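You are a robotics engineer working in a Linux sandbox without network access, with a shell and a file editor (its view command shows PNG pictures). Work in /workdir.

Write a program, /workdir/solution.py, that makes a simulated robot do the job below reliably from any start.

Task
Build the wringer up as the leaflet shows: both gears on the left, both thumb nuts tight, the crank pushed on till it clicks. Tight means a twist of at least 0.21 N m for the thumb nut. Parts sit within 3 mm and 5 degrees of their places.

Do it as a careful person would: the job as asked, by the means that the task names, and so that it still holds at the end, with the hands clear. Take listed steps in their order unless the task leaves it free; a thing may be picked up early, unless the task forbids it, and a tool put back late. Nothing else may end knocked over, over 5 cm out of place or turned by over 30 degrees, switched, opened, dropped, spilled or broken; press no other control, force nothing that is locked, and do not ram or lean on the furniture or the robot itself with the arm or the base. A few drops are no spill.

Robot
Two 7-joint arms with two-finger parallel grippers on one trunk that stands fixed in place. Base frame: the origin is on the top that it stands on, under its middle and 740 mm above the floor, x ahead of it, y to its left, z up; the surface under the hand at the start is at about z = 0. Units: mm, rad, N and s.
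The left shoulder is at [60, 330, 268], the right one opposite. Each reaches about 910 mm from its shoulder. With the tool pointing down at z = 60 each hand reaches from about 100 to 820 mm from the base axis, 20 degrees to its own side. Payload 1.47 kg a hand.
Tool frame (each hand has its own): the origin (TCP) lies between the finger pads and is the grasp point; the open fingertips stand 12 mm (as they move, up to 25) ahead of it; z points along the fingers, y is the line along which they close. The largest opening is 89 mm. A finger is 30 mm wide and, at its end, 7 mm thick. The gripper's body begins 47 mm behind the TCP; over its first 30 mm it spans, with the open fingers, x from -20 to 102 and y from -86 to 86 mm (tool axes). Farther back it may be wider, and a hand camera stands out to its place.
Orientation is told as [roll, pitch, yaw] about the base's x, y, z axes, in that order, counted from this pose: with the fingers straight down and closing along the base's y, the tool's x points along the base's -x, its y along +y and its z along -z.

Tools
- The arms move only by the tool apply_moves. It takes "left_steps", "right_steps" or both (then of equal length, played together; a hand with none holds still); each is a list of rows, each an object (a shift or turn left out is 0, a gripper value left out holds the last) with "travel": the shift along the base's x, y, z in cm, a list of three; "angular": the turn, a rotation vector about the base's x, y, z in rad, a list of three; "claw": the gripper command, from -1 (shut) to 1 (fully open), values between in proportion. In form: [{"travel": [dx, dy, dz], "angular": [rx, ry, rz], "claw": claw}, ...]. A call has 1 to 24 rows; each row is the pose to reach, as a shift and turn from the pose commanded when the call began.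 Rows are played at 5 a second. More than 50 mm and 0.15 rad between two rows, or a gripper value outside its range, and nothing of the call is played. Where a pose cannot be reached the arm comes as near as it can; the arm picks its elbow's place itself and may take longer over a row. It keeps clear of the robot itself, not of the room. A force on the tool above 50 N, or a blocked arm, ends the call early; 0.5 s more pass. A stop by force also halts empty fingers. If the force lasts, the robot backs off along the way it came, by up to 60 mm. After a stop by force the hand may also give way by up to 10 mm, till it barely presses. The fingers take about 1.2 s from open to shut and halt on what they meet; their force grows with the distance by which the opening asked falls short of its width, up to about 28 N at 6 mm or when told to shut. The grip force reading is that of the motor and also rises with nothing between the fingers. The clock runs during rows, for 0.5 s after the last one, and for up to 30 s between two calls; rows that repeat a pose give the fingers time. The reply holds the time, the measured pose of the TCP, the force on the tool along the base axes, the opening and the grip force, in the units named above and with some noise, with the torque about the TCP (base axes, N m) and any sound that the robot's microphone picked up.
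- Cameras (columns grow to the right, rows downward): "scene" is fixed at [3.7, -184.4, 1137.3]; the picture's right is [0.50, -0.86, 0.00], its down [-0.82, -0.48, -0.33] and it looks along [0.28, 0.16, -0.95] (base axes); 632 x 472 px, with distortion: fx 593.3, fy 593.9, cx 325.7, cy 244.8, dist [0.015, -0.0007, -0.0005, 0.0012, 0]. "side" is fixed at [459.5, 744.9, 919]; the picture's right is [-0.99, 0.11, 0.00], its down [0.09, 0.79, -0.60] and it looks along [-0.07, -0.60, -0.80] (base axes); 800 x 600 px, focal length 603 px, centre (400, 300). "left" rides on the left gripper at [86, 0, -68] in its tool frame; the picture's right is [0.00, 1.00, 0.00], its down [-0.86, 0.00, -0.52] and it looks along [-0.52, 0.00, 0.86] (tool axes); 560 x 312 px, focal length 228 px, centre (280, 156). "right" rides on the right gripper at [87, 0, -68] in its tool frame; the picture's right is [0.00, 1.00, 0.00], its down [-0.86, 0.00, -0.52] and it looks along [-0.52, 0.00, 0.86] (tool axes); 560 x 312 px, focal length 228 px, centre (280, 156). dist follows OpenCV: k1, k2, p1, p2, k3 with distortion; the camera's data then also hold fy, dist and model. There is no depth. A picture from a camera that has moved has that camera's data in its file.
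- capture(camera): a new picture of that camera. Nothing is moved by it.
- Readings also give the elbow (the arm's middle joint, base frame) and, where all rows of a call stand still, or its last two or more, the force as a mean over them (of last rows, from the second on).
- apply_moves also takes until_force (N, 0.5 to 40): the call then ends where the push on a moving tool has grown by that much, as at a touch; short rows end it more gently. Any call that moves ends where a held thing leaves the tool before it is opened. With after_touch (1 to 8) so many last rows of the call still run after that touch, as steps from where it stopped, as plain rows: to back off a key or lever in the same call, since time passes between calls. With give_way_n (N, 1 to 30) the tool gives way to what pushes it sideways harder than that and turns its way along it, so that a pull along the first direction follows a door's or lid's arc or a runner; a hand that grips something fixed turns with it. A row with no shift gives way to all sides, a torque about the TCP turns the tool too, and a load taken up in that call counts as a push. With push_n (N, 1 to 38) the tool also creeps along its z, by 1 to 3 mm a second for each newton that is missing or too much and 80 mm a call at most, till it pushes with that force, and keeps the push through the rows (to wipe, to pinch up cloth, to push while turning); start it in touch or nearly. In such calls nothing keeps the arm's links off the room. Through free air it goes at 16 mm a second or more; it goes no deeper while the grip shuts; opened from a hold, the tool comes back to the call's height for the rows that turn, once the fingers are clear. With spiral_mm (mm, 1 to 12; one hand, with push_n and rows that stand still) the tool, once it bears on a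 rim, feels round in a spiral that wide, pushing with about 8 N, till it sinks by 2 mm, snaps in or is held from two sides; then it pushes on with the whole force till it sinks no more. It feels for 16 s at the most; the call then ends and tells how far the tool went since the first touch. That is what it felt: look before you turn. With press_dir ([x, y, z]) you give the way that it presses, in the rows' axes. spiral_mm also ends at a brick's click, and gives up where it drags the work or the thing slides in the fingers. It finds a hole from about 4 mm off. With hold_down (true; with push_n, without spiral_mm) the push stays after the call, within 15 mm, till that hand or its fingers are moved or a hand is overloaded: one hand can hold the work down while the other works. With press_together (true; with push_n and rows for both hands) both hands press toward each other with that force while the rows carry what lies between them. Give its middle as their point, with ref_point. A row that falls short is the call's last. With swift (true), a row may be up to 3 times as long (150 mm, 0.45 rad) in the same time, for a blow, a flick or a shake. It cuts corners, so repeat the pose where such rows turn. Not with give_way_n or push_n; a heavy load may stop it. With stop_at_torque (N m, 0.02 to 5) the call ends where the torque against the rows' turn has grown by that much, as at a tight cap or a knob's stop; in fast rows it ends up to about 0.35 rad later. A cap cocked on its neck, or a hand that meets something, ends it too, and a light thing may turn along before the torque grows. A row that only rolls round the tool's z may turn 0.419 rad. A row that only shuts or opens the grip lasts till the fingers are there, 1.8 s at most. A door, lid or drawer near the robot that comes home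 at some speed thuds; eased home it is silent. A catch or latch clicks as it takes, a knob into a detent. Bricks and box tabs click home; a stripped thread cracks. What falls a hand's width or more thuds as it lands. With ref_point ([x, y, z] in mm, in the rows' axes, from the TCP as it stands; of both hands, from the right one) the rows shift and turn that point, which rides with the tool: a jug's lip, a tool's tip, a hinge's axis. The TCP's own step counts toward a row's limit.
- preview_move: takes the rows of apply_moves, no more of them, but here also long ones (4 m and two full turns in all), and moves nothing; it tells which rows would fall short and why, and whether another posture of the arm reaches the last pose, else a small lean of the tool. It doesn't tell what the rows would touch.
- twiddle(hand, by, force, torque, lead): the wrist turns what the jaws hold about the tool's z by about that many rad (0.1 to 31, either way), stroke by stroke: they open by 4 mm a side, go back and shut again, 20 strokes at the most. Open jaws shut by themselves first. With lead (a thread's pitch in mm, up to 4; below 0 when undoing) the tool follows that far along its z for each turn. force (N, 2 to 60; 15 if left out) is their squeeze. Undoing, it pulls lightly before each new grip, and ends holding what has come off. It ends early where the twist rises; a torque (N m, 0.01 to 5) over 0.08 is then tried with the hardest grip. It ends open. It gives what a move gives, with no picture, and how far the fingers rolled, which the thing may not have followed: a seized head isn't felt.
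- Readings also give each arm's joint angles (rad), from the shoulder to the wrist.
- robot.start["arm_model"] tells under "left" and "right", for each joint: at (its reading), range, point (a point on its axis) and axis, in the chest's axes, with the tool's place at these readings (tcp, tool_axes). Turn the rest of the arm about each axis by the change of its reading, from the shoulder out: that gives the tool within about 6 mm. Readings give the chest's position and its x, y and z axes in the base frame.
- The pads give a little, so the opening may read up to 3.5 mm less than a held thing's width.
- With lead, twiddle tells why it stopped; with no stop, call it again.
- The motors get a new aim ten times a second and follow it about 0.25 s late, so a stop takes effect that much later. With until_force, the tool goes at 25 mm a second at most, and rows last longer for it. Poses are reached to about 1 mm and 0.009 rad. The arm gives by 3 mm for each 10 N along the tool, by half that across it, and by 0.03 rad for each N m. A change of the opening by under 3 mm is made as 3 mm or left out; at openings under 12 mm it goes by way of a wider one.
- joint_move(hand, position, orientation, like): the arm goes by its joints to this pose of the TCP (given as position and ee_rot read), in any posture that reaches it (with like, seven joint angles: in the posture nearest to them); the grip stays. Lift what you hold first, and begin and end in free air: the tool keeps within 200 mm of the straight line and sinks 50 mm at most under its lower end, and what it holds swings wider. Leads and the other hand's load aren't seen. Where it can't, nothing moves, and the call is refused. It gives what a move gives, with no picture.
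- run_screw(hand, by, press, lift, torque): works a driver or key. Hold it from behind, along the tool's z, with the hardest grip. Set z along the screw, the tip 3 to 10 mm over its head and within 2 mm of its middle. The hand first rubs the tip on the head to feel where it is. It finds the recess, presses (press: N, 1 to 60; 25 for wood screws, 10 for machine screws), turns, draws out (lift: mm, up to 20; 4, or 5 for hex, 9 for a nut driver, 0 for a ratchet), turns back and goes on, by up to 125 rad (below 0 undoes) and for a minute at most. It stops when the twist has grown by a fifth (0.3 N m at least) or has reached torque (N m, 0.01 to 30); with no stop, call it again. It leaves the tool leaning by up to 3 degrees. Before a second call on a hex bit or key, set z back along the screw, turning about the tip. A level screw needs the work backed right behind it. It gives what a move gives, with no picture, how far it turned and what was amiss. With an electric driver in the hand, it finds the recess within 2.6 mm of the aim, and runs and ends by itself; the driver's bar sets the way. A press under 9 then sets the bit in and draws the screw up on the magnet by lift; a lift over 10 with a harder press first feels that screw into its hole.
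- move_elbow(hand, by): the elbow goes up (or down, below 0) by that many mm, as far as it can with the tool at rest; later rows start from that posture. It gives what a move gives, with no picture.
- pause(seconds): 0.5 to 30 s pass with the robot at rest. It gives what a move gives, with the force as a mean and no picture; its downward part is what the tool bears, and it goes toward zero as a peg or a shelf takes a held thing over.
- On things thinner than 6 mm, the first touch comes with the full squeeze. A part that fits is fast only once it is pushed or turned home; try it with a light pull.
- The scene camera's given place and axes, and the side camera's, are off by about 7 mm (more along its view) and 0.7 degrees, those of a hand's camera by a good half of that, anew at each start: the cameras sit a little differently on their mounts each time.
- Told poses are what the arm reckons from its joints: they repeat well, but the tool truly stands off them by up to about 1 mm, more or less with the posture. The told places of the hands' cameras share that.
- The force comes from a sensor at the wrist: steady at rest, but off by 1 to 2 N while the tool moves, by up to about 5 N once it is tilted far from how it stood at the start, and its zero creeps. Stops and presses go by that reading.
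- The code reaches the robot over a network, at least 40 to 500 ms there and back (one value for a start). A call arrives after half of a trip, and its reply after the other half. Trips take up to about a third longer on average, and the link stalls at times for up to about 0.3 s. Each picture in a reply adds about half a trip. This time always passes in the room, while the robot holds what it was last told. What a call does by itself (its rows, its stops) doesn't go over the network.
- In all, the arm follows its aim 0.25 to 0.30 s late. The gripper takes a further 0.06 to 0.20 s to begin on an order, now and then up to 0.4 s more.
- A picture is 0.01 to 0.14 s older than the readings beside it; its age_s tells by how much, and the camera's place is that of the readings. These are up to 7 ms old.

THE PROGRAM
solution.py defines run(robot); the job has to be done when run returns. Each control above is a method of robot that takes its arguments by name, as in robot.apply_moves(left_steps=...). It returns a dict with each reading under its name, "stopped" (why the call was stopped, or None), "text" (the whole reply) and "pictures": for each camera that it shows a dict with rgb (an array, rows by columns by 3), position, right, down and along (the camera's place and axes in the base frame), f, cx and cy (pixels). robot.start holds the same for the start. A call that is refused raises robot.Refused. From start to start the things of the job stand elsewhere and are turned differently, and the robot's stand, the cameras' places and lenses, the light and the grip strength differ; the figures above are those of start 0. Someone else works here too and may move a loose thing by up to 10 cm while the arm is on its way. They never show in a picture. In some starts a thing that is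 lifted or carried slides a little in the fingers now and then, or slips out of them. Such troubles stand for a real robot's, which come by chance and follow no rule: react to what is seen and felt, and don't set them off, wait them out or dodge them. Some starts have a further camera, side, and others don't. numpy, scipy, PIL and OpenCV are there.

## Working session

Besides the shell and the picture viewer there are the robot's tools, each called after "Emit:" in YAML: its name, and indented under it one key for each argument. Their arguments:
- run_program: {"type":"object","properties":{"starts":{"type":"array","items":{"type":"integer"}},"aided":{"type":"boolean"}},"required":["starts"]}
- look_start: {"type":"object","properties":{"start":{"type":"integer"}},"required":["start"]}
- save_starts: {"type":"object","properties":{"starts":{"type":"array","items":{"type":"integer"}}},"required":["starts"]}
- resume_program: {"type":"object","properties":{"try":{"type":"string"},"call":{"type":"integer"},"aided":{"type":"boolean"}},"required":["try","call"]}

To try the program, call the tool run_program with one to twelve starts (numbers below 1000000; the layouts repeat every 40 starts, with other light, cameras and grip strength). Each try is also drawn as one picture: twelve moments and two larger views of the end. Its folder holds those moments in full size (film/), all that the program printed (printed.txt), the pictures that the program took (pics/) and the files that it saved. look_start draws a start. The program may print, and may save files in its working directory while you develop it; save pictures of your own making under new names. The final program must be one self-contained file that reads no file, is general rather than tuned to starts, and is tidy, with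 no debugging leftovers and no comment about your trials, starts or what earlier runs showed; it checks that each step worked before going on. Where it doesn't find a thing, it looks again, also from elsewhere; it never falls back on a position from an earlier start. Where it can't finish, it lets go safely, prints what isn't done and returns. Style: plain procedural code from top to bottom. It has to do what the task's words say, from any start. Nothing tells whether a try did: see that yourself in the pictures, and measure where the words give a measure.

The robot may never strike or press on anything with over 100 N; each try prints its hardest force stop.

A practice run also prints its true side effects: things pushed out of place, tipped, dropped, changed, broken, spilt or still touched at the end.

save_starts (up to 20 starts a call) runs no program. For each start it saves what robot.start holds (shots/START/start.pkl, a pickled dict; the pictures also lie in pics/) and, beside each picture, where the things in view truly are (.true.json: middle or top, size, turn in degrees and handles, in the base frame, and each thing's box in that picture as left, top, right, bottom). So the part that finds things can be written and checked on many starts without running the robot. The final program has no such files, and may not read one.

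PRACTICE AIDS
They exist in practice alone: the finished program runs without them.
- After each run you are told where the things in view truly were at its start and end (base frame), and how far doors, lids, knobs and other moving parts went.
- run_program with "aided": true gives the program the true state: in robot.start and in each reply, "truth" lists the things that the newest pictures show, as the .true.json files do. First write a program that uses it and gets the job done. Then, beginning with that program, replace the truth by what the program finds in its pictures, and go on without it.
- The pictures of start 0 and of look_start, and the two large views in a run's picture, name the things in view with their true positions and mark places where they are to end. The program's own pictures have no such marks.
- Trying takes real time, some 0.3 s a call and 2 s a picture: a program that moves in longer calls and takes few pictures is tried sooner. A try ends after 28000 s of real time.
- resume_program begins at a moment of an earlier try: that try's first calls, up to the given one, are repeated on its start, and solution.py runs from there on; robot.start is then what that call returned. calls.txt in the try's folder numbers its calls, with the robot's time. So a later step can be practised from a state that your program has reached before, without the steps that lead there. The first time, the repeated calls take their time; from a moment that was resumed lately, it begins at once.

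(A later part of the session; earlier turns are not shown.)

```bash
cd /workdir && cat src/30_arm.py src/35_move.py
```

```text
# ---------------------------------------------------------------- the arms and the room that they need

# Link, place from the shoulder with all joints at zero, and radius; the left arm is the mirror image.
ARM_BALLS = np.array([
    (0, 0, 0, -290, 68), (0, 0, 0, -230, 47), (0, 0, 0, -190, 47), (0, 0, 0, -150, 47), (1, 0, 0, -100, 47),
    (1, 0, 5, -50, 51), (1, 0, 10, 0, 56), (2, 0, 68, 0, 57), (2, 0, 66, 55, 56), (2, 0, 55, 110, 55),
    (2, 0, 15, 155, 50), (2, 0, 0, 190, 48), (3, 5, 0, 225, 48), (3, 45, 10, 280, 55), (4, 52, -50, 293, 48),
    (4, 35, -52, 345, 46), (4, 0, -45, 395, 45), (4, -25, -5, 430, 47), (4, -25, 0, 465, 43),
    (5, -25, -20, 510, 32), (5, -25, -48, 550, 27), (5, -25, -48, 590, 28), (5, -25, -35, 635, 42),
    (6, -25, 20, 635, 45), (6, -65, 0, 632, 43), (6, -101, 0, 635, 45), (6, -101, 0, 675, 43),
    (6, -101, 0, 710, 41)])
ARM_LINKS = ARM_BALLS[:, 0]
MAST = solid([rod(2, 0, 0, 60, 0, 160, DARK), box(-90, 35, -45, 45, 150, 260, DARK)]
             + [rod(2, -25 - 0.25 * (z - 204), 0, 35, z - 40, z + 40, DARK) for z in range(280, 720, 80)]
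             + [box(-250, 120, -260, 260, 760, 1200, DARK)])
CLUTTER = Record(shape=solid([box(-200, 1200, -1500, 1500, -50, 45, DARK)]), pose=np.eye(4))
PARKED = np.array([1.3, -0.15, -1.9, 1.5, 0, 1.9, 0.7])
TRANSIT_GAP = 20
ARM_GAP = 25
COLUMN_GAP = 12
CARRY_STEP = 70
# Beyond these joint angles the robot tends to take another posture than the one asked.
USUAL_RANGE = np.array([(-4, 4), (-1.25, 4), (-4, 4), (-4, 4), (-2.3, 2.3), (-1.45, 4), (-4, 4)]).T


def model_arm(start, hand):
    model, chest = start["arm_model"][hand], np.array(start["chest position"])
    axes, points = unit(model["axis"]), np.array(model["point"]) + chest
    twists = np.zeros((7, 4, 4))
    twists[:, :3, :3] = [np.cross(np.eye(3), axis) for axis in axes]
    twists[:, :3, 3] = np.cross(points, axes)
    arm = Record(axes=axes, points=points, twists=twists, at=np.array(model["at"]), shoulder=points[1],
                 limits=np.clip(np.transpose(model["range"]), *USUAL_RANGE),
                 tool=pose(model["tcp"] + chest, squared_up(model["tool_axes"])))
    places = ARM_BALLS[:, 1:4] * [1, -np.sign(arm.shoulder[1]), 1] + arm.shoulder
    upright = link_poses(arm, np.zeros((1, 7)))[0]
    arm.balls = np.array([[*carry(invert(upright[link]), place), 1] for link, place in zip(ARM_LINKS, places)])
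    return arm


def link_poses(arm, joints):
    angles = (joints - arm.at)[:, :, None, None]
    steps = np.eye(4) + np.sin(angles) * arm.twists + (1 - np.cos(angles)) * (arm.twists @ arm.twists)
    links = np.tile(np.eye(4), (len(joints), 8, 1, 1))
    for index in range(7):
        links[:, index + 1] = links[:, index] @ steps[:, index]
    return links


def tool_poses(arm, joints):
    return link_poses(arm, joints)[:, 7] @ arm.tool


def jacobians(arm, joints):
    links = link_poses(arm, joints)
    tools = links[:, 7] @ arm.tool
    axes = (links[:, :7, :3, :3] @ arm.axes[:, :, None])[..., 0]
    points = (links[:, :7, :3, :3] @ arm.points[:, :, None])[..., 0] + links[:, :7, :3, 3]
    return tools, np.concatenate([np.cross(axes, tools[:, None, :3, 3] - points) / 300, axes], 2)


def solve(arm, target, joints, rounds, wrap=False):
    """Moves each row of joints the shortest way to the tool pose; also tells which got there in good shape."""
    for _ in range(rounds):
        tools, columns = jacobians(arm, joints)
        error = np.hstack([(target[:3, 3] - tools[:, :3, 3]) / 300,
                           Rotation.from_matrix(target[:3, :3] @ tools[:, :3, :3].transpose(0, 2, 1)).as_rotvec()])
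        square = columns.transpose(0, 2, 1) @ columns
        there = np.abs(error).max(1) < 1e-3
        if there.all():
            break
        step = (columns @ np.linalg.solve(square + 1e-3 * np.eye(6), error[..., None]))[..., 0]
        joints = joints + step * np.minimum(1, 0.5 / np.maximum(np.abs(step).max(1, keepdims=True), 1e-9))
        if wrap:
            joints[:, ::2] = (joints[:, ::2] + np.pi) % (2 * np.pi) - np.pi
            joints[:, 1::2] = np.clip(joints[:, 1::2], *arm.limits[:, 1::2])
    inside = ((joints > arm.limits[0] + 0.07) & (joints < arm.limits[1] - 0.07)).all(1)
    return joints, there & inside & (np.linalg.eigvalsh(square)[:, 0] > 0.1 ** 2)


def joints_of(hand):
    return np.array(world.reading[hand + "_joint angles"])


def tool_of(hand):
    angles = Rotation.from_euler("xyz", world.reading[hand + "_ee_rot"])
    return pose(world.reading[hand + "_position"], angles.as_matrix() @ FINGERS_DOWN)


def opening_of(hand):
    return float(np.clip(world.reading[hand + "_gripper_width"], 0, WIDE_OPEN))


def hand_balls(width, load=None):
    """The balls of a gripper and of the part in it, in tool axes."""
    rows = balls(gripper(round(width)))
    if load is None:
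        return rows
    held = balls(load.shape)
    return np.vstack([rows, np.column_stack([carry(load.grip, held[:, :3]), held[:, 3]])])


def placed_balls(hand, joints, rows):
    """The centres of an arm's balls, followed by those of its hand, for each row of joints; and their radii."""
    arm = world.arms[hand]
    links = link_poses(arm, joints)
    tools = links[:, 7] @ arm.tool
    own = (links[:, ARM_LINKS] @ arm.balls[:, :, None])[..., :3, 0]
    carried = rows[:, :3] @ tools[:, :3, :3].transpose(0, 2, 1) + tools[:, None, :3, 3]
    return np.concatenate([own, carried], 1), np.concatenate([ARM_BALLS[:, 4], rows[:, 3]])


def obstacles(*without):
    lying = [part for part in world.parts if part.sure and part.hand is None]
    return world.fixtures + [part for part in lying if all(part is not other for other in without)]


def room(points, radii, things, gap=0.0):
    """How far each ball stays from the table and, beyond the gap, from the things."""
    flat, size = points.reshape(-1, 3), np.broadcast_to(radii, points.shape[:-1]).reshape(-1)
    free, size = flat[:, 2] - size, size + gap
    for thing in things:
        local = carry(invert(thing.pose), flat)
        near = np.maximum(thing.shape.low - local, local - thing.shape.high).max(1) - size < 20
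        if near.any():
            free[near] = np.minimum(free[near], distance(thing.shape, local[near]) - size[near])
    return free.reshape(points.shape[:-1])


def between(points, radii, others, other_radii):
    """The least gap between two sets of balls, for each row."""
    square = ((points ** 2).sum(-1)[..., None] + (others ** 2).sum(-1)[..., None, :]
              - 2 * points @ others.swapaxes(-1, -2))
    return (np.sqrt(np.maximum(square, 0)) - radii[:, None] - other_radii).min((-1, -2))


def hand_margins(rows):
    """The fingers may come very near to things; the rest of the hand keeps a little more."""
    return np.where((rows[:, 2] > -55) & (rows[:, 3] < 10), 0.4, 3.5)


def hand_fits(tools, rows, things, gap):
    points = np.array([carry(tool, rows[:, :3]) for tool in tools])
    return room(points, rows[:, 3] + hand_margins(rows), things, gap).min() >= 0


def claimed(hand, joints, rows):
    """The balls that the other arm has to stay out of; it may come nearest to the fixed base."""
    rows = coarse(rows)
    points, radii = placed_balls(hand, joints, rows)
    gaps = np.concatenate([np.minimum(4 + 10 * ARM_LINKS, ARM_GAP), np.full(len(rows), ARM_GAP - 6)])
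    return points.reshape(-1, 3), np.tile(radii + gaps, len(joints))


def other_arm(hand):
    other = OTHER[hand]
    return claimed(other, joints_of(other)[None], hand_balls(opening_of(other), world.load[other]))


def own_gap(points, radii):
    """How far the links of an arm stay from each other, for each row of placed balls."""
    links = np.pad(ARM_LINKS, (0, len(radii) - len(ARM_LINKS)), constant_values=7)
    pairs = (links >= 5, links <= 2), (links == 4, links <= 1), (links == 7, (links == 3) | (links == 4))
    return np.min([between(points[:, far], radii[far], points[:, near], radii[near]) for far, near in pairs], 0)


def from_columns(points):
    """The level distance of points from the nearest of the arms' bases and the mast."""
    axes = [(0, 0)] + [arm.shoulder[:2] for arm in world.arms.values()]
    return np.linalg.norm(points[..., None, :2] - axes, axis=-1).min(-1)


def column_gap(tools, rows):
    """For each pose, how much farther a hand stays from the bases and the mast than the robot itself demands."""
    tools = np.asarray(tools)
    points = rows[:, :3] @ tools[:, :3, :3].transpose(0, 2, 1) + tools[:, None, :3, 3]
    aside = from_columns(points) - np.interp(points[..., 2], (100, 130), (63, 52))
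    beyond = points[..., 2] - np.clip(points[..., 2], 36, 300)
    return (np.hypot(np.maximum(aside, 0), beyond) - rows[:, 3]).min(1) - 7


def slack(hand, joints, rows, groups, gap, company=None):
    """For each row of joints, the room left beyond what is needed: to each group of things, and to the robot."""
    points, radii = placed_balls(hand, joints, rows)
    sizes = radii + np.concatenate([np.full(len(ARM_LINKS), 14), hand_margins(rows)])
    moving = slice(np.count_nonzero(ARM_LINKS < 2), None)
    return np.column_stack([*(room(points[:, moving], sizes[moving], things, gap).min(1) for things in groups),
                            own_gap(points, radii) - 6 - gap / 2,
                            column_gap(tool_poses(world.arms[hand], joints), rows) + 2 - gap,
                            between(points, radii, *(company or world.parking[OTHER[hand]].balls)) - gap / 4])


def posture(hand, path, rows, things, gap, company=None, spare=0.0):
    """The most comfortable joints that take the tool along the poses of path, or None.

    spare is the turn in rad that the last joint has to have left to either side.
    """
    arm = world.arms[hand]
    wrist = path[-1][:3, 3] - 247 * path[-1][:3, 2] - arm.shoulder
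    off_columns = column_gap(path, rows).min()
    if np.linalg.norm(wrist) > 725 or off_columns < gap - 2 or not hand_fits(path, rows, things, gap):
        return None
    heading = np.arctan2(wrist[1], wrist[0]) * arm.axes[0, 2]
    seeds = np.array([(heading - 0.5 * swivel, -0.2, swivel, 1.9, roll, bend, spin)
                      for swivel in (0, 0.5, -0.5, 1.3, -1.3) for spin in (-2.1, 0, 2.1)
                      for roll, bend in ((0, 1.5), (1.6, 1.2), (-1.6, 1.2), (0, -0.8))])
    joints, good = solve(arm, path[-1], seeds, 25, wrap=True)
    track = [joints[good & (np.abs(joints[:, 6]) < arm.limits[1, 6] - spare)]]
    for target in path[-2::-1]:
        if len(track[0]):
            joints, good = solve(arm, target, track[0], 8)
            good &= np.abs(joints - track[0]).max(1) < 0.9
            track = [step[good] for step in [joints] + track]
    track = np.stack(track, 1)
    cost = max(COLUMN_GAP - off_columns, 0)
    for miss in world.misses:
        if miss.hand == hand and (np.abs(miss.path[-1] - path[-1]) < [0.2, 0.2, 0.2, 12]).all():
            track, cost = track[np.abs(track[:, 0] - miss.track[0]).max(1) > 0.25], cost + 4
    cost += (np.abs(track[:, -1]) @ [0.1, 0, 0.6, 0, 0.4, 0, 0.1]
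             + 3 * np.maximum(0.35 - np.minimum(track - arm.limits[0], arm.limits[1] - track).min(1), 0).sum(1))
    cost += 0.15 * np.maximum(25 - own_gap(*placed_balls(hand, track[:, -1], rows)), 0) + 2 * (track[:, -1, 3] > 2.75)
    for index in np.argsort(cost)[:20]:
        if slack(hand, track[index], rows, [things], gap, company).min() >= 0:
            return Record(hand=hand, path=path, track=track[index], cost=cost[index], rows=rows)
    return None


def stride(changes):
    return np.linalg.norm(changes * [1, 1, 1, 1, 0.7, 0.7, 0.4], axis=-1)


def steady(tools, leash):
    """Which poses keep a load about upright and within a leash of the way between the first two."""
    places, tilts = tools[:, :3, 3], np.arccos(np.clip(-tools[:, 2, 2], -1, 1))
    offsets = (places - places[0])[:, :2]
    along = np.clip(offsets @ offsets[1] / (offsets[1] @ offsets[1] + 1), 0, 1)
    astray = np.linalg.norm(offsets - along[:, None] * offsets[1], axis=1)
    return (tilts < tilts[:2].max() + 0.4) & (np.maximum(astray, places[:, 2] - places[:2, 2].max()) < leash)


def detours(arm, start, goal):
    """Postures that hold the tool beside the frame, turned as on the way from one posture to another."""
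    found = []
    for share, (x, y) in itertools.product((0.25, 0.75), itertools.product((-135, 0, 135), (-175, 0, 175))):
        joints = (start + share * (goal - start))[None]
        tool = tool_poses(arm, joints)[0]
        tool[:3, 3] = carry(world.frame.pose, np.array([x, y, max(tool[2, 3], 140)]))
        joints, good = solve(arm, tool, joints, 15)
        found += list(joints[good])
    return np.reshape(found, (-1, 7))


def carries(arm, nodes):
    """For joint moves between each two postures: how far the tool goes, and how far of that over hazards."""
    joints = nodes[:, None] + np.linspace(0, 1, 9)[:, None, None, None] * (nodes - nodes[:, None])
    places = np.array([tool_poses(arm, stage.reshape(-1, 7))[:, :3, 3] for stage in joints])
    below = ((places[1:] + places[:-1]) / 2 - map_cells(0)[0, 0]) / MAP_CELL
    steps = np.linalg.norm(np.diff(places, axis=0), axis=2)
    return np.sum([steps, steps * sample(world.hazards, below[..., 1::-1])], 1).reshape(2, len(nodes), -1)


def route(hand, goal, longest, leash):
    """Postures from here to the goal with clear, straight joint moves between them; none if there is no way.

    longest limits the stride of the first move. Near an end that stands close to something, the way may
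    come as close to that. A load is carried in short moves, and round the hazards.
    """
    arm, start = world.arms[hand], joints_of(hand)
    rows, company = hand_balls(opening_of(hand), world.load[hand]), other_arm(hand)
    groups = obstacles(), world.unknown + [CLUTTER]
    nodes = [goal, *world.trail[hand]]
    for end, height in itertools.product((start, goal), (70, 180, 300)):
        nodes.append(solve(arm, shift(z=height) @ tool_poses(arm, end[None])[0], end[None], 10)[0][0])
    count = 1200 if world.load[hand] else 300
    shares = world.dice.uniform(-0.1, 1.1, (count, 7))
    scatter = world.dice.normal(size=(count, 7)) * np.linspace(0.1, 0.9, count)[:, None]
    nodes = np.vstack([nodes, start + shares * (goal - start) + scatter])
    nodes = np.vstack([start, np.clip(nodes, arm.limits[0] + 0.03, arm.limits[1] - 0.03)])
    if world.load[hand]:
        nodes = np.insert(nodes[steady(tool_poses(arm, nodes), leash)], 2, detours(arm, start, goal), 0)
    free = np.concatenate([slack(hand, nodes[first:first + 30], rows, groups, TRANSIT_GAP, company)
                           for first in range(0, len(nodes), 30)])
    keep = np.flatnonzero((free >= 0).all(1) | (np.arange(len(nodes)) < 2))[:70]
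    nodes, free = nodes[keep], np.minimum(free[keep], 0)
    carried, risked = carries(arm, nodes) if world.load[hand] else np.zeros((2, len(nodes), len(nodes)))
    lengths = stride(nodes[:, None] - nodes) + 0.5 + carried / 500 + risked / 35
    lengths[0, stride(nodes - start) > longest] = np.inf

    @functools.cache
    def clear(first, second):
        sweep = np.abs(nodes[second] - nodes[first]) @ [600, 600, 500, 500, 300, 300, 130]
        share = np.linspace(0, 1, int(sweep / 25) + 3)
        joints = nodes[first] + share[:, None] * (nodes[second] - nodes[first])
        places = tool_poses(arm, joints)[:, :3, 3]
        if (np.linalg.norm(places - places[0] - share[:, None] * (places[-1] - places[0]), axis=1).max() > 170
                or places[:, 2].min() < min(places[0, 2], places[-1, 2]) - 35):
            return False
        covered = np.linalg.norm(places[:, None] - places[[0, -1]], axis=2, keepdims=True)
        allowed = np.minimum((free[[first, second]] - 2 + 0.15 * covered).min(1), 0)
        return all((slack(hand, joints[part::4], rows, groups, TRANSIT_GAP, company) >= allowed[part::4]).all()
                   for part in range(min(4, len(joints))))

    for _ in range(500):
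        before = shortest_path(lengths, indices=0, return_predecessors=True)[1]
        if before[1] < 0:
            break
        chain = [1]
        while chain[0]:
            chain.insert(0, before[chain[0]])
        closed = next((leg for leg in itertools.pairwise(chain) if not clear(*sorted(leg))), None)
        if closed is None:
            return np.vstack([np.linspace(*nodes[[first, second]], int(carried[first, second] / CARRY_STEP) + 2)[1:]
                              for first, second in itertools.pairwise(chain)])
        lengths[closed] = lengths[closed[::-1]] = np.inf
    return []


# ---------------------------------------------------------------- moving

def act(control, **arguments):
    """Calls a control of the robot, and notices when a carried part is gone."""
    try:
        world.reading = getattr(world.robot, control)(**arguments)
    except world.robot.Refused as reason:
        raise Refusal(str(reason)) from reason
    world.sounds += "".join(line for line in world.reading["text"].split("\n") if line.startswith("heard"))
    if control in ("joint_move", "twiddle") or world.reading["stopped"]:
        world.commanded = {hand: tool_of(hand) for hand in HANDS}
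    for hand, part in world.load.items():
        gone = "left the tool" in (world.reading["stopped"] or "") and opening_of(hand) < 2
        if part is not None and (gone or opening_of(hand) < part.width - 6):
            let_go(part, sure=False)
            raise Setback(f"the {part.kind.name} left the {hand} hand")
    return world.reading


def let_go(part, sure):
    """Enters in the map that a part is no longer held."""
    world.load[part.hand] = None
    part.pose, part.hand, part.sure = tool_of(part.hand) @ part.grip, None, sure


def glide(hand, target, step=25.0, guard=None, **options):
    """Moves the tool in a straight line; tells whether it arrived without a stop."""
    if guard:
        options["until_force"] = guard
    while True:
        start = world.commanded[hand]
        travel, spin = difference(start, target)
        count = int(max(np.linalg.norm(travel) / step, np.linalg.norm(spin) / 0.08)) + 1
        shares = np.arange(1, min(count, 24) + 1) / count
        rows = [{"travel": (travel * share / 10).tolist(), "angular": (spin * share).tolist()} for share in shares]
        expected = blend(start, target, shares[-1])
        stopped = act("apply_moves", **{hand + "_steps": rows}, **options)["stopped"]
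        arrived = not stopped and apart(tool_of(hand), expected) < 6
        world.commanded[hand] = blend(expected, tool_of(hand), 0.3 if arrived else 1)
        if not arrived or count <= 24:
            return arrived


def set_opening(hand, width):
    claw = float(np.clip(2 * width / WIDE_OPEN - 1, -1, 1))
    act("apply_moves", **{hand + "_steps": [{"claw": claw}] * 2})


def travel(plan, attempts):
    """Brings a hand by its joints to the start of a planned track; tells whether it got there.

    Where the robot refuses a move, or takes another posture than the one asked, the way is planned anew.
    """
    hand, longest, refusals = plan.hand, np.inf, 0
    for attempt in range(attempts):
        if np.abs(joints_of(hand) - plan.track[0]).max() < 0.02:
            return True
        if refusals > 1 and plan is not world.parking[hand]:
            break
        stops = route(hand, plan.track[0], longest, 110 + 40 * attempt)
        for joints in stops:
            tool, start = tool_poses(world.arms[hand], joints[None])[0], joints_of(hand)
            angles = Rotation.from_matrix(tool[:3, :3] @ FINGERS_DOWN).as_euler("xyz")
            try:
                reply = act("joint_move", hand=hand, position=tool[:3, 3].tolist(), orientation=angles.tolist(),
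                            like=joints.tolist())
            except Refusal:
                longest = max(0.6 * stride(joints - start), 0.45)
                refusals += np.allclose(joints, plan.track[0])
                break
            world.trail[hand], longest = world.trail[hand][-5:] + [start], np.inf
            if reply["stopped"]:
                raise Setback(f"the {hand} arm was stopped on its way: {reply['stopped']}")
            if np.allclose(joints, plan.track[0]):
                return True
            if np.abs(joints_of(hand) - joints).max() > 0.7:
                break
    return False


def go(plan):
    """Brings a hand to the start of a planned track, with the other arm out of the way."""
    hand, other = plan.hand, OTHER[plan.hand]
    if between(*placed_balls(hand, plan.track, plan.rows), *other_arm(hand)).min() < 0:
        park(other)
    if travel(plan, 3):
        return
    if not world.way_out[other]:
        park(other)
    if not travel(plan, 7):
        world.misses.append(plan)
        raise Setback(f"no clear way for the {hand} arm")


def park(hand):
    """Parks an arm; where it is hemmed in, the other one gives way, and then it draws straight back."""
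    for attempts, retreat in ((3, 0), (5, 0), (5, 40), (7, 40)):
        if retreat:
            glide(hand, pose(retreat * unit(Z - tool_of(hand)[:3, 2])) @ world.commanded[hand], 8, guard=6)
        if travel(world.parking[hand], attempts):
            return
        if not world.way_out[OTHER[hand]]:
            travel(world.parking[OTHER[hand]], attempts)
    raise Setback(f"no clear way for the {hand} arm")


def plan_parking(hand):
    track, rows = PARKED[None], hand_balls(WIDE_OPEN)
    return Record(hand=hand, path=tool_poses(world.arms[hand], track), track=track, rows=rows,
                  balls=claimed(hand, track, rows))


def camera_pose(target, reach, heading, dip, roll=0):
    """A camera that looks at the target from a distance, along a heading and so many degrees downward."""
    level = pose(rotation=np.column_stack([-Y, -Z, X]))
    return pose(target) @ turn(Z, heading) @ turn(Y, dip) @ level @ turn(Z, roll) @ shift(z=-reach)


def aim(hand, camera, company=None):
    """A plan that puts a hand's camera at this pose, or None."""
    tool = camera @ invert(world.lenses[hand] @ world.mounts[hand])
    return posture(hand, [tool], hand_balls(WIDE_OPEN), obstacles() + world.unknown + [CLUTTER], TRANSIT_GAP, company)


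def aims(hand, target, stances, company=None):
    """The plans that look at a target from all round, for pairs of distance and dip."""
    cameras = [camera_pose(target, reach, heading, dip, roll)
               for (reach, dip), heading, roll in itertools.product(stances, range(0, 360, 45), (0, 180))]
    return list(filter(None, (aim(hand, camera, company) for camera in cameras)))


def effort(plan):
    return plan.cost + 0.15 * np.abs(plan.track[0] - joints_of(plan.hand)).max()


def go_to_any(plans):
    """Opens the hand at the first of these plans that can be reached; gives that hand in a list, or none."""
    for plan in plans[:4]:
        with contextlib.suppress(Setback):
            go(plan)
            if opening_of(plan.hand) < WIDE_OPEN - 4:
                set_opening(plan.hand, WIDE_OPEN)
            return [plan.hand]
    return []


def view_from(plans):
    return snap(*go_to_any(plans))


def wake_up(robot):
    start = robot.start
    world.robot, world.reading, world.dice = robot, start, np.random.default_rng(0)
    world.arms = {hand: model_arm(start, hand) for hand in HANDS}
    world.mounts, world.load = {hand: np.eye(4) for hand in HANDS}, dict.fromkeys(HANDS)
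    world.lenses = {hand: invert(tool_of(hand)) @ told_camera(start["pictures"][hand]) for hand in HANDS}
    world.optics = {hand: {"focal": picture["f"], "centre": np.array([picture["cx"], picture["cy"]]) - 0.5,
                           "size": np.array(picture["rgb"].shape[1::-1])}
                    for hand, picture in start["pictures"].items()}
    world.parts, world.racks, world.unknown, world.fixtures = [], [], [], [Record(shape=MAST, pose=np.eye(4))]
    world.way_out, world.trail, world.misses, world.sounds = dict.fromkeys(HANDS), dict.fromkeys(HANDS, []), [], ""
    world.commanded, world.upturned = {hand: tool_of(hand) for hand in HANDS}, False
    world.parking = {hand: plan_parking(hand) for hand in HANDS}
```

```bash
cd /workdir && cat src/45_map.py; cat dev.py; cat ed.py; cat build.sh
```

```text
# ---------------------------------------------------------------- the map of the table

RAISED = range(12, 180, 13)


def new_part(kind, place=None):
    return Record(kind=kind, shape=kind.shape, pose=place, hand=None, taken=None, sure=False, fitted=False, support=0)


def is_large(kind):
    return np.max(kind.shape.high - kind.shape.low) > 60


def heading_of(matrix):
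    return np.degrees(np.arctan2(-matrix[0, 1], matrix[1, 1]))


def over_frame(point):
    return (np.abs(carry(invert(world.frame.pose), point)) < FRAME.shape.high)[:2].all()


def tall_things(without=None):
    return [thing for thing in obstacles(without) if carry(thing.pose, corners(thing.shape))[:, 2].max() > 27]


def map_cells(height):
    xs, ys = np.arange(0, 800, MAP_CELL), world.frame.pose[1, 3] + np.arange(-WORK_SPAN, WORK_SPAN, MAP_CELL)
    return np.stack(np.broadcast_arrays(xs[:, None], ys, float(height)), 2)


def overhead(views, height, level=0, tint=None):
    """The mean of the views as seen from straight above, sharp at a height over a level.

    It leaves out the known things, and all that is not seen against the table.
    """
    points, total, weights, count = map_cells(level + height), 0, 1e-9, 0
    for view in views:
        pixels, depth = project(view, points)
        behind = (on_level(view, pixels.reshape(-1, 2), 0).reshape(points.shape) - points[0, 0]) / MAP_CELL
        weight = warp(open_ground(view, obstacles(), level, tint), pixels) * warp(world.table, behind[..., 1::-1])
        weight = (weight * (depth > 50) * (300 / np.maximum(depth, 100)) ** 2)[..., None]
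        total = total + weight * warp(develop(*view.exposure).rgb, pixels)
        weights, count = weights + weight, count + (weight[..., 0] > 0.01)
    return Record(known=count > bool(level), likeness={}, glare=0,
                  hsv=cv2.cvtColor(np.float32(total / weights), cv2.COLOR_RGB2HSV))


def map_top(views):
    """Notes which cells of the map lie on the table."""
    world.table = np.ones(map_cells(0).shape[:2], bool)
    plan, brush = overhead(views, 0), np.ones((5, 5), np.uint8)
    grey = cv2.erode(np.uint8(plan.known & (plan.hsv[..., 1] < 0.3)), brush)
    outline = max(cv2.findContours(grey, cv2.RETR_EXTERNAL, cv2.CHAIN_APPROX_SIMPLE)[0], key=cv2.contourArea)
    top = np.int32(cv2.boxPoints(cv2.minAreaRect(outline)).round())
    world.table = cv2.erode(cv2.fillConvexPoly(0 * grey, top, 1), brush) > 0


def map_hazards():
    """Notes over which cells a dropped part may fall off the table, or end where the fingers can't get at it."""
    cells = map_cells(0)
    over_pan = (np.abs(carry(invert(world.frame.pose), cells))[..., :2] < (70, 95)).all(2)
    at_leaflet = distance(LEAFLET_STAND, carry(invert(world.leaflet.pose), cells.reshape(-1, 3))) < 25
    hazards = ~world.table | over_pan | at_leaflet.reshape(over_pan.shape) | (from_columns(cells) < 100)
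    world.hazards = cv2.GaussianBlur(np.float32(hazards), (0, 0), 25 / MAP_CELL)


def patch_scores(views, kind, level):
    """For each cell of the map, how much it looks like the middle of a patch of a kind's colour and size."""
    lie = rested(kind, kind.rests[0], 0 if level else kind.rack)
    points = carry(lie, hulls(kind.shape)[kind.shape.tint == kind.tint])
    extent, large = np.ptp(points, axis=(0, 1))[:2], is_large(kind)
    plan = overhead(views, points[..., 2].mean() if large else 10, level, kind.tint)
    bright = brightness(plan, kind.tint)
    if kind.tint in (WHITE, CREAM):
        bright = np.clip(bright - np.median(bright[plan.known]), -0.2, 1)
    bright, extent = np.float32(bright * plan.known), extent if large else np.minimum(extent, 20)
    scores = []
    for angle in range(0, 180, 6 if large else 180):
        core, whole = (cv2.fillConvexPoly(np.zeros((121, 121), np.float32), np.int32(
            cv2.boxPoints(((60, 60), extent / MAP_CELL + rim, angle)).round()), 1) for rim in (0, 9))
        scores.append(cv2.filter2D(bright, -1, core / core.sum() - 0.7 * (whole - core) / (whole - core).sum()))
    bearers = [world.frame] + world.racks + [part for part in world.parts if part.sure]
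    borne = not level or room(map_cells(level), 0.45 * extent.max() + 18, bearers) < 0
    return np.max(scores, 0) * borne


def leads(views, kind, levels):
    """Places on these levels where a part of a kind may lie, the likeliest first."""
    scores, cells, places = np.array([patch_scores(views, kind, level) for level in levels]), map_cells(0), []
    while len(places) < 12 and scores.max() > 0.08:
        index, *cell = np.unravel_index(scores.argmax(), scores.shape)
        places.append(cells[tuple(cell)] + levels[index] * Z)
        scores[:, np.linalg.norm(cells - cells[tuple(cell)], axis=2) < (40 if is_large(kind) else 26)] = 0
    return places


def showing(views, thing, most=4):
    """The nearest views in which a good part of the thing is in sight."""
    points = carry(thing.pose, balls(thing.shape)[:, :3])
    shares = [in_sight(view, points, tall_things(thing)).mean() for view in views]
    ranges = [apart(view.camera, thing.pose) / max(share, 0.01) for view, share in zip(views, shares)]
    return [views[index] for index in np.argsort(ranges)[:most] if shares[index] > 0.3]


def examine(views, part, reaches=(5, 3, 2), spread=None):
    """Fits a part to the views that show it; without a spread in its own axes, it keeps its height and tilt."""
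    views, part.support = showing(views, part), 0
    if views:
        pivot = pose(middle(part), part.pose[:3, :3])
        if spread is None:
            pivot = pose(middle(part)) @ turn(Z, heading_of(part.pose))
            spread = leeway((6, 6, 2), (0.7, 2, 4)) if part.kind is BOARD else leeway((6, 6, 0.4), (0.5, 0.5, 10))
        result = fit(views, part, spread, reaches, pivot, others=tall_things(part), view_spread=(0.6, 0.08))
        part.pose, part.support = result.pose, result.support
        part.pose = shift(z=max(-lowest(part), 0)) @ part.pose


def end_for_end(part):
    """A part like this one, turned half round the middle of what has its colour."""
    points = hulls(part.shape)[part.shape.tint == part.kind.tint]
    about = pose(carry(part.pose, (points.min((0, 1)) + points.max((0, 1))) / 2))
    return new_part(part.kind, about @ HALF_TURNS[1] @ invert(about) @ part.pose)


def guesses(views, place, kinds):
    """Parts of these kinds, lying in any way near a place, fitted to the views; the best first."""
    sightings, level = [], place[2]
    for view, kind in itertools.product(views, kinds):
        free, slide = open_ground(view, obstacles(), level, kind.tint), 38 if is_large(kind) else 22
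        rests = [Z] if kind is PAN and world.upturned else kind.rests
        for down, height in itertools.product(rests, {level or kind.rack, level}):
            angles = np.arange(0, max(kind.turns, 1) if down @ Z < -0.99 else 360, 10)
            score, found = detect(view, kind, free, place, rested(kind, down, height), angles, slide)
            sightings.append((score, new_part(kind, found)))
    parts = [part for _, part in sorted(sightings, key=lambda sighting: -sighting[0])[:6 * len(views)]]
    for part in list(parts):
        examine(views, part)
        if part.kind.turns == 360:
            parts.append(end_for_end(part))
            examine(views, parts[-1])
    return sorted(parts, key=lambda part: -part.support - 0.04 * part.pose[2, 2])


def from_things(part, things):
    """The gap between a part and the nearest of these things."""
    rows = balls(part.shape)
    return min((distance(thing.shape, carry(invert(thing.pose) @ part.pose, rows[:, :3])) - rows[:, 3]).min()
               for thing in things)


def propped(views, part, tries):
    """The part at any height and tilt, as where it leans on something, that suits the views best."""
    size = part.shape.high - part.shape.low
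    spread = np.concatenate([np.full(3, 8), np.minimum(22 / np.sqrt(size @ size - size ** 2), 0.4)])
    if part.kind.twins is ROLLS:
        spread[4] = 1e-3
    for share in np.linspace(1, 0.3, tries):
        about = pose(middle(part), part.pose[:3, :3])
        stray = nudge(about, share * spread * world.dice.normal(size=6)) @ invert(about)
        trial = new_part(part.kind, stray @ part.pose)
        examine(views, trial, (8, 5, 3, 2), spread)
        if (trial.support > part.support and from_things(trial, tall_things()) > -3
                and (from_things(trial, obstacles() + world.racks) < 4 or trial.support > part.support + 0.25)):
            part = trial
    return part


def identify(views, place, kinds, fallen):
    """The part that suits the views best near a place; a fallen one need not lie flat."""
    parts = guesses(views, place, kinds)
    if not fallen or len(views) < 2 or parts[0].support > 0.88:
        return parts[0]
    best = propped(views, max((propped(views, part, 10) for part in parts[:4]), key=lambda part: part.support), 30)
    return best if best.support > max(parts[0].support + 0.06, 0.72) else parts[0]


def unfitted(kind):
    return [part for part in world.parts if part.kind is kind and not part.fitted]


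def missing(kinds):
    return [part for part in world.parts if part.kind in kinds and not part.sure]


def is_known(found):
    return any(np.linalg.norm(middle(found) - middle(part)) < 14 for part in world.parts if part.sure)


def claim(found):
    """Enters a sighting in the map, with the rack that it lies on. What has nothing to lean on lies flat."""
    for part in missing([found.kind])[:1]:
        first_sight = part.pose is None
        part.pose, part.support, part.sure = found.pose, found.support, True
        if part.kind.turns == 180 and part.pose[1, 1] < 0:
            part.pose = part.pose @ HALF_TURNS[1]
        level = pose(part.pose[:3, 3]) @ turn(Z, heading_of(part.pose))
        if first_sight and part.kind.rack and middle(part)[2] - np.ptp(corners(part.shape)[:, 2]) / 2 > 6:
            world.racks.append(Record(shape=CRADLE if part.kind in (DRIVEN, TOP) else RACK, pose=level))
        elif part.pose[2, 2] > 0.98 and lowest(part) < 5 and from_things(part, obstacles(part) + world.racks) > 5:
            part.pose = pose(middle(part) * [1, 1, 0]) @ turn(Z, heading_of(level)) @ rested(part.kind, -Z)


def look_closely(place, kinds):
    """Looks at a place, from up to three sides, till it is clear what lies there; gives the views."""
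    views, fallen = [], any(part.pose is not None for part in missing(kinds))
    for enough in (np.inf if fallen else 0.86, 0.74, 0.62):
        more = view_from(plan_look(place + 10 * Z, 280 if is_large(kinds[0]) else 200, 25, views))
        if not more:
            break
        views += more
        found = identify(views, place, kinds, fallen)
        if is_known(found):
            break
        if found.support > enough:
            claim(found)
        if not 0.25 + 0.1 * len(views) - 0.15 * fallen < found.support <= enough:
            break
    return views


def follow_leads(views, levels=(0,)):
    fresh = []
    for kinds in FAMILIES:
        if views and missing(kinds):
            for place in leads(views, kinds[0], levels)[:len(missing(kinds)) + 2]:
                if missing(kinds) and room(place[None] + 12 * Z, 0, [part for part in world.parts if part.sure]) > 4:
                    fresh += look_closely(place, kinds)
    return fresh


def survey(centre, scatter):
    """Views of the whole table from high above."""
    views = []
    for hand in HANDS:
        side = np.sign(world.arms[hand].shoulder[1])
        for x, y in ((190, 560), (470, 500), (470, 170), (200, 130)):
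            target = np.array([x, centre + side * y, 0]) + world.dice.uniform(-1, 1, 3) * [scatter, scatter, 0]
            views += view_from(sorted(aims(hand, target, ((450, 85), (520, 70))), key=effort))
        park(hand)
    return views


def calibrate(views):
    """Looks at the frame from very different sides, to learn how the cameras sit on the hands."""
    for hand in HANDS:
        plans = aims(hand, middle(world.frame), ((290, 55), (300, 85), (380, 45), (480, 35)))
        chosen = sorted(plans, key=effort)[:1]
        while len(chosen) < min(5, len(plans)):
            chosen.append(max(plans, key=lambda plan: min(
                np.linalg.norm(difference(plan.path[0], other.path[0])[1]) for other in chosen) - 0.5 * plan.cost))
        views += [view for plan in chosen for view in view_from([plan])]
        park(hand)
    result = fit(views, world.frame, leeway((5, 5, 0.6), (0.05, 0.05, 2)), (6, 4, 3, 2, 2), others=[world.leaflet],
                 view_spread=(0.5, 0.08), mount_spread=((3, 3, 6), 0.4))
    world.frame.pose, world.mounts = result.pose, result.mounts
    for view in views:
        view.camera = view.told @ world.mounts[view.hand]


def map_table():
    """Finds the frame, the leaflet and the parts. What lies beyond them is kept clear of, unseen."""
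    world.unknown = [Record(shape=solid([box(220, 1200, -1500, 1500, 0, 270, DARK)]), pose=np.eye(4))]
    for hand in HANDS:
        park(hand)
    views = []
    for scatter in (0, 80, 120):
        views += survey(0, scatter)
        frame = search_upright(views, FRAME, np.arange(150, 650, 10), np.arange(-600, 600, 10))
        x, y = frame.pose[:2, 3]
        leaflet = search_upright(views, LEAFLET, x + np.arange(100, 500, 10), y + np.arange(-300, 300, 10))
        if min(frame.support, leaflet.support) > 0.4:
            break
    else:
        raise Setback("the frame and its leaflet were not found")
    world.frame = Record(shape=FRAME.shape, pose=frame.pose)
    world.leaflet = Record(shape=LEAFLET_STAND, pose=leaflet.pose)
    world.unknown = [Record(shape=solid([box(220, 1200, side * WORK_SPAN, side * 2000, 0, 270, DARK)]), pose=shift(y=y))
                     for side in BOTH]
    world.fixtures += [world.frame, world.leaflet]
    calibrate(views)
    map_top(views)
    map_hazards()
    world.unknown = [zone for zone, rim in zip(world.unknown, (-8, 8)) if world.table[:, rim].any()]
    world.parts = [new_part(kind) for kind in KINDS for _ in range(kind.count)]
    follow_leads(follow_leads(views))


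def look_around(thing, sides):
    views = []
    for _ in range(sides):
        views += view_from(plan_look(middle(thing) * [1, 1, 0] + 30 * Z, 360, 110, views))
    return views


def find_again(part):
    """Looks for a part where it was last known to be, and then all over the table and on the frame."""
    for sides, scatter in ((1, 0), (3, 0), (3, 40), (4, 80), (4, 120))[0 if part.pose is not None else 2:]:
        views = survey(np.clip(world.frame.pose[1, 3], -200, 200), scatter) if scatter else []
        views += look_around(world.frame if scatter else part, sides)
        for levels in ((0,), RAISED)[:sides]:
            follow_leads(views, levels)
            if part.sure:
                return
    raise Loss(f"the {part.kind.name} was not found")




# ======== development only
import pickle, time, traceback, base64, zlib, io, sys
RESUME = None
_log = open('log.txt', 'w'); _shots = []; _n = [0]
np.set_printoptions(suppress=True, precision=1, linewidth=200)
def say(*a):
    _log.write(f"[{_n[0]} {world.reading['time']:.0f}] " + ' '.join(str(x) for x in a) + '\n'); _log.flush()
def rv(m): return np.r_[m[:3, 3], np.degrees(Rotation.from_matrix(m[:3, :3]).as_rotvec())]
class Spy:
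    def __init__(s, r): s.r, s.start, s.Refused = r, r.start, r.Refused
    def __getattr__(s, name):
        def call(**k):
            try: r = getattr(s.r, name)(**k)
            except s.r.Refused as e:
                say('REFUSED', name, k.get('hand'), str(e)[:300])
                if name == 'joint_move':
                    h = k['hand']; g = pose(k['position'], Rotation.from_euler('xyz', k['orientation']).as_matrix() @ FINGERS_DOWN); tr, sp = difference(tool_of(h), g)
                    say('   from', joints_of(h).round(2).tolist(), 'to', np.round(k['like'], 2).tolist(), 'other', joints_of(OTHER[h]).round(2).tolist(), rv(g))
                    try: say('   preview', s.r.preview_move(**{h + '_steps': [{'travel': (tr / 10).tolist(), 'angular': sp.tolist()}]})['text'][:600].replace('\n', ' / ')); _n[0] += 1
                    except s.r.Refused as e2: say('   preview refused', str(e2)[:200])
                raise
            _n[0] += 1
            if name == 'capture':
                h = k['camera']; _shots.append((_n[0], h, {**r['pictures'][h], 'rgb': cv2.imencode('.png', r['pictures'][h]['rgb'])[1]}, {a: b for a, b in world.reading.items() if a not in ('pictures', 'text')}, r.get('truth')))
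            else:
                extra = [l for l in r['text'].split('\n') if not l.startswith(('time:', 'left_', 'right_', 'chest', 'left joints allow', 'right joints allow', 'head pan', 'hardest press', 'stops so far'))]
                if r['stopped'] or extra:
                    h = k.get('hand') or ('left' if 'left_steps' in k else 'right')
                    say('  ', name, h, r[h + '_position'], r[h + '_ft_force'], r[h + '_gripper_width'], '|', ' / '.join(extra)[:400] or r['stopped'])
            return r
        return call
class _P(pickle.Pickler):
    def persistent_id(s, o):
        for i, k in enumerate(KINDS + [FRAME]):
            if o is k: return ('k', i)
            if o is k.shape: return ('s', i)
class _U(pickle.Unpickler):
    def persistent_load(s, p): k = (KINDS + [FRAME])[p[1]]; return k if p[0] == 'k' else k.shape
def _state():
    f = io.BytesIO(); _P(f).dump({k: v for k, v in vars(world).items() if k not in ('robot', 'reading')}); return zlib.compress(f.getvalue())
def _restore(b): vars(world).update(_U(io.BytesIO(zlib.decompress(b))).load())
_marks = []
def _err(p):
    c = [t for s in _shots[-2:] if s[0] >= _n[0] - 1 for t in s[4] or [] if t['name'].startswith(p.kind.name)]
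    if not c: return ''
    m = middle(p); t = min(c, key=lambda t: np.linalg.norm(t['centre'] - m))
    return f"ERR {m - t['centre']} yaw {t['yaw']} tilt {t.get('tilt')}"
def _wrap(name, after, before=None):
    f = globals()[name]
    def g(*a, **k):
        t = time.process_time(); m = before(*a, **k) if before else None
        if name in ('measure_grip', 'inspect', 'pick_up', 'look_closely', 'find_again'): _marks.append((name, _n[0], _state()))
        r = f(*a, **k); x = after(r, m, *a, **k)
        if x is not None: say(name, x, f'cpu {time.process_time() - t:.1f}')
        return r
    globals()[name] = g
def _step_start(step):
    say('=====', step.name); open(f'ck_{STEPS.index(step):02d}_{_n[0]}.bin', 'wb').write(_state())
_wrap('do_step', lambda r, m, s: 'ok', _step_start)
_wrap('identify', lambda r, m, v, p, k, f: f'{len(v)} views at {p}: {r.kind.name} {r.support:.2f} {middle(r)} up {r.pose[2, :3]}')
_wrap('calibrate', lambda r, m, v: f"{rv(world.frame.pose)} {rv(world.mounts['left'])} {rv(world.mounts['right'])}")
_wrap('pick_up', lambda r, m, p, plan: f'{p.kind.name} {plan.hand} sup {p.support:.2f} moved {(p.pose - m)[:3, 3]} width {p.width} cost {plan.cost:.1f} lean {np.degrees(np.arccos(min(1, -plan.path[0][2, 2]))):.0f}', lambda p, plan: p.pose)
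_wrap('put_down', lambda r, m, p, plan: f'{p.kind.name} at {plan.path[-1][:3, 3]}')
_wrap('measure_grip', lambda r, m, p, h: f'{len(h)} sup {p.support:.2f} change {rv(invert(m) @ p.grip)} at {rv(invert(world.frame.pose) @ p.pose)} {_err(p)}', lambda p, h: p.grip)
_wrap('post_watcher', lambda r, m, p, plan: f'{r} cam {(outlook(r[0]).camera[:3, 3] - middle(p)).round()}')
_fits = []
_wrap('fit_to_frame', lambda r, *a, **k: _fits.append(r))
_wrap('inspect', lambda r, m, p, s, h: f'{rv(invert(p.pose) @ next((x.pose for x in _fits[::-1] if x.support == p.support), p.pose))} sup {p.support:.2f} {_err(p)}')
_wrap('insert', lambda r, m, p, s, *a: f'at {rv(invert(world.frame.pose) @ tool_of(p.hand) @ p.grip)} F {world.reading[p.hand + "_ft_force"]}')
_wrap('plan_relay', lambda r, m, *a: r is not None)
_wrap('drag', lambda r, m, p: f'{r} {p.kind.name} from {m} to {middle(p)}', lambda p: middle(p))
_wrap('plan_rescue', lambda r, m, *a: r is not None)
_wrap('route', lambda r, m, *a: 'none' if len(r) == 0 else None)
_wrap('examine', lambda r, m, v, p, *a: f'{p.support:.2f} {(p.pose - m)[:3, 3]}' if a and a[0] == (4, 3, 2) else None, lambda v, p, *a: p.pose)
_wrap('find_again', lambda r, m, p: p.kind.name)
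_print = print
def print(*a): say('PRINT', *a); _print(*a)
_run = run
def run(robot):
    global wake_up, map_table
    t = time.time(); world.reading = robot.start
    if RESUME:
        def wake_up(r):
            _restore(base64.b64decode(RESUME[2])); world.robot = r; _n[0] = RESUME[1]; del STEPS[:RESUME[0]]
            world.reading = r.pause(seconds=0.5); world.commanded = {h: tool_of(h) for h in HANDS}
            for p in world.parts: p.shape = p.kind.shape
            map_hazards(); world.upturned = getattr(world, 'upturned', False)
            for p in world.parts: p.taken = getattr(p, 'taken', None)
            if not hasattr(world, 'trail'): world.trail = dict.fromkeys(HANDS, [])
            for a in world.arms.values(): a.limits = np.clip(a.limits, *USUAL_RANGE)
            world.parking = {h: plan_parking(h) for h in HANDS}
        def map_table(): pass
    try: _run(Spy(robot))
    except BaseException: say(traceback.format_exc()); _print(traceback.format_exc()[-600:])
    say('END real', round(time.time() - t), 'cpu', round(time.process_time()))
    pickle.dump((_shots, _marks), open('shots.pkl', 'wb'))
_wrap('tighten', lambda r, m, *a: r)
_wrap('centre_on_nut', lambda r, m, h, s, z: f'{z:.1f} moved {(tool_of(h) - m)[:3, 3]}', lambda h, s, z: tool_of(h))
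def _tilts(tag):
    snap(*HANDS)
    th = {(t['name'], tuple(t['centre'])): t for s in _shots[-2:] for t in s[4] or []}
    f = np.round(world.frame.pose[:3, 3], -1)
    say('TILTS', tag, [(n.split()[-2 if 'roller' in n or 'crank' in n else -1][:6], (np.array(c) - f).astype(int).tolist(), t.get('tilt')) for (n, c), t in sorted(th.items()) if n.startswith(('pressure', 'driven', 'top roller', 'crank'))])
_wrap('crank_offset', lambda r, m, *a: np.round(r, 1))
def _final():
    for k in range(2):
        target = carry(world.frame.pose, np.array([0, (110, -110)[k], 148.]))
        h = HANDS[k]; plans = [p for reach in (150, 190) for dip in (5, 15, 30) for roll in (0, 180) for hd in (0, 15, -15) if (p := aim(h, camera_pose(target, reach, (-90, 90)[k] + hd, dip, roll)))]
        view_from(plans); _tilts('end ' + h); park(h)
_retire = retire
def retire(hand):
    _retire(hand)
    if hand == 'right' and world.parts and all(p.fitted and p.sure for p in world.parts): _final()
_wrap('draw_clear', lambda r, m, p, plan: None if r is plan else f'slid {(r.lie - plan.lie)[:3, 3]}')
_wrap('fit_at_seat', lambda r, m, v, p, s: f'{len(v)} views sup {r.support:.2f} off {rv(invert(world.frame.pose @ s.seat) @ r.pose)}' if len(v) > 2 else None)
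_wrap('take_over', lambda r, m, p, s: s.name)
_wrap('dropped_in', lambda r, m, p, s: f'{r} sure {p.sure} at {rv(invert(world.frame.pose @ s.seat) @ p.pose)}' if m != _n[0] else None, lambda p, s: _n[0])
_act0 = act
def act(control, **k):
    before = joints_of(k['hand']) if control == 'joint_move' else None
    try: return _act0(control, **k)
    finally:
        if before is not None and np.abs(joints_of(k['hand']) - before).max() > 1e-9 and (np.abs(joints_of(k['hand']) - k['like']).max() > 0.5):
            say('POSTURE', k['hand'], 'from', before.round(2).tolist(), 'like', np.round(k['like'], 2).tolist(), 'got', joints_of(k['hand']).round(2).tolist(), world.reading['stopped'])
def sub(p,*pairs):
    p=p if '.' in p else next(__import__('glob').iglob(f'/workdir/src/{p}*.py')); s=open(p).read()
    for a,b in zip(pairs[::2],pairs[1::2]):
        assert s.count(a)==1,(p,s.count(a),a[:70]); s=s.replace(a,b)
    open(p,'w').write(s)
def cut(p,start,end,new):
    "replace from the text start up to (not including) the text end"
    p=p if '.' in p else next(__import__('glob').iglob(f'/workdir/src/{p}*.py')); s=open(p).read()
    assert s.count(start)==1,(p,s.count(start),start); i=s.index(start); j=len(s) if end is None else s.index(end,i+1)
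    open(p,'w').write(s[:i]+new+s[j:])
#!/bin/bash
# usage: build.sh [extra files...]  -> solution.py
cd /workdir; cat src/[0-9]*.py "$@" > solution.py; python3 -m py_compile solution.py && wc -l solution.py
```

```bash
cd /workdir && cp -r src src_bak7 && ls runs | tail -30 && grep -n "=====\|PRINT" runs/043_start250/log.txt | tail -30
```

```text
040_start232
040_start233
040_start234
040_start235
041_start236
041_start237
041_start238
041_start239
041_start240
041_start241
041_start242
041_start243
041_start244
041_start245
041_start246
041_start247
042_start240
043_start240
043_start248
043_start249
043_start250
043_start251
043_start252
043_start253
043_start254
043_start255
043_start256
043_start257
043_start258
044_start253
223:[743 1597] PRINT right thumb nut: the left hand does not reach the thumb nut
224:[745 1600] ===== right thumb nut
228:[750 1638] PRINT right thumb nut: the left hand does not reach the thumb nut
229:[752 1641] ===== right thumb nut
235:[760 1682] PRINT right thumb nut: the left hand does not reach the thumb nut
236:[762 1685] ===== right thumb nut
241:[770 1725] PRINT right thumb nut: the left hand does not reach the thumb nut
242:[772 1728] ===== right thumb nut
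246:[777 1767] PRINT right thumb nut: the left hand does not reach the thumb nut
247:[779 1770] ===== right thumb nut
253:[787 1811] PRINT right thumb nut: the left hand does not reach the thumb nut
254:[789 1814] ===== right thumb nut
259:[798 1858] PRINT right thumb nut: the left hand does not reach the thumb nut
260:[800 1861] ===== right thumb nut
265:[809 1904] PRINT right thumb nut: the left hand does not reach the thumb nut
266:[811 1906] ===== right thumb nut
281:[820 1946] PRINT right thumb nut: no clear way for the left arm
282:[820 1946] ===== right thumb nut
288:[829 1992] PRINT right thumb nut: the left hand does not reach the thumb nut
289:[831 1997] ===== right thumb nut
293:[840 2035] PRINT right thumb nut: the left hand does not reach the thumb nut
294:[842 2038] ===== right thumb nut
312:[848 2103] PRINT right thumb nut: no clear way for the right arm
313:[848 2103] ===== right thumb nut
321:[860 2165] PRINT right thumb nut: the left hand does not reach the thumb nut
322:[862 2168] ===== right thumb nut
327:[871 2216] PRINT right thumb nut: the left hand does not reach the thumb nut
328:[873 2220] ===== right thumb nut
332:[882 2248] PRINT right thumb nut: the left hand does not reach the thumb nut
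333:[884 2252] PRINT Giving up: the right thumb nut could not be fitted. Not done: right thumb nut, near feed board, far feed board, crank.
```

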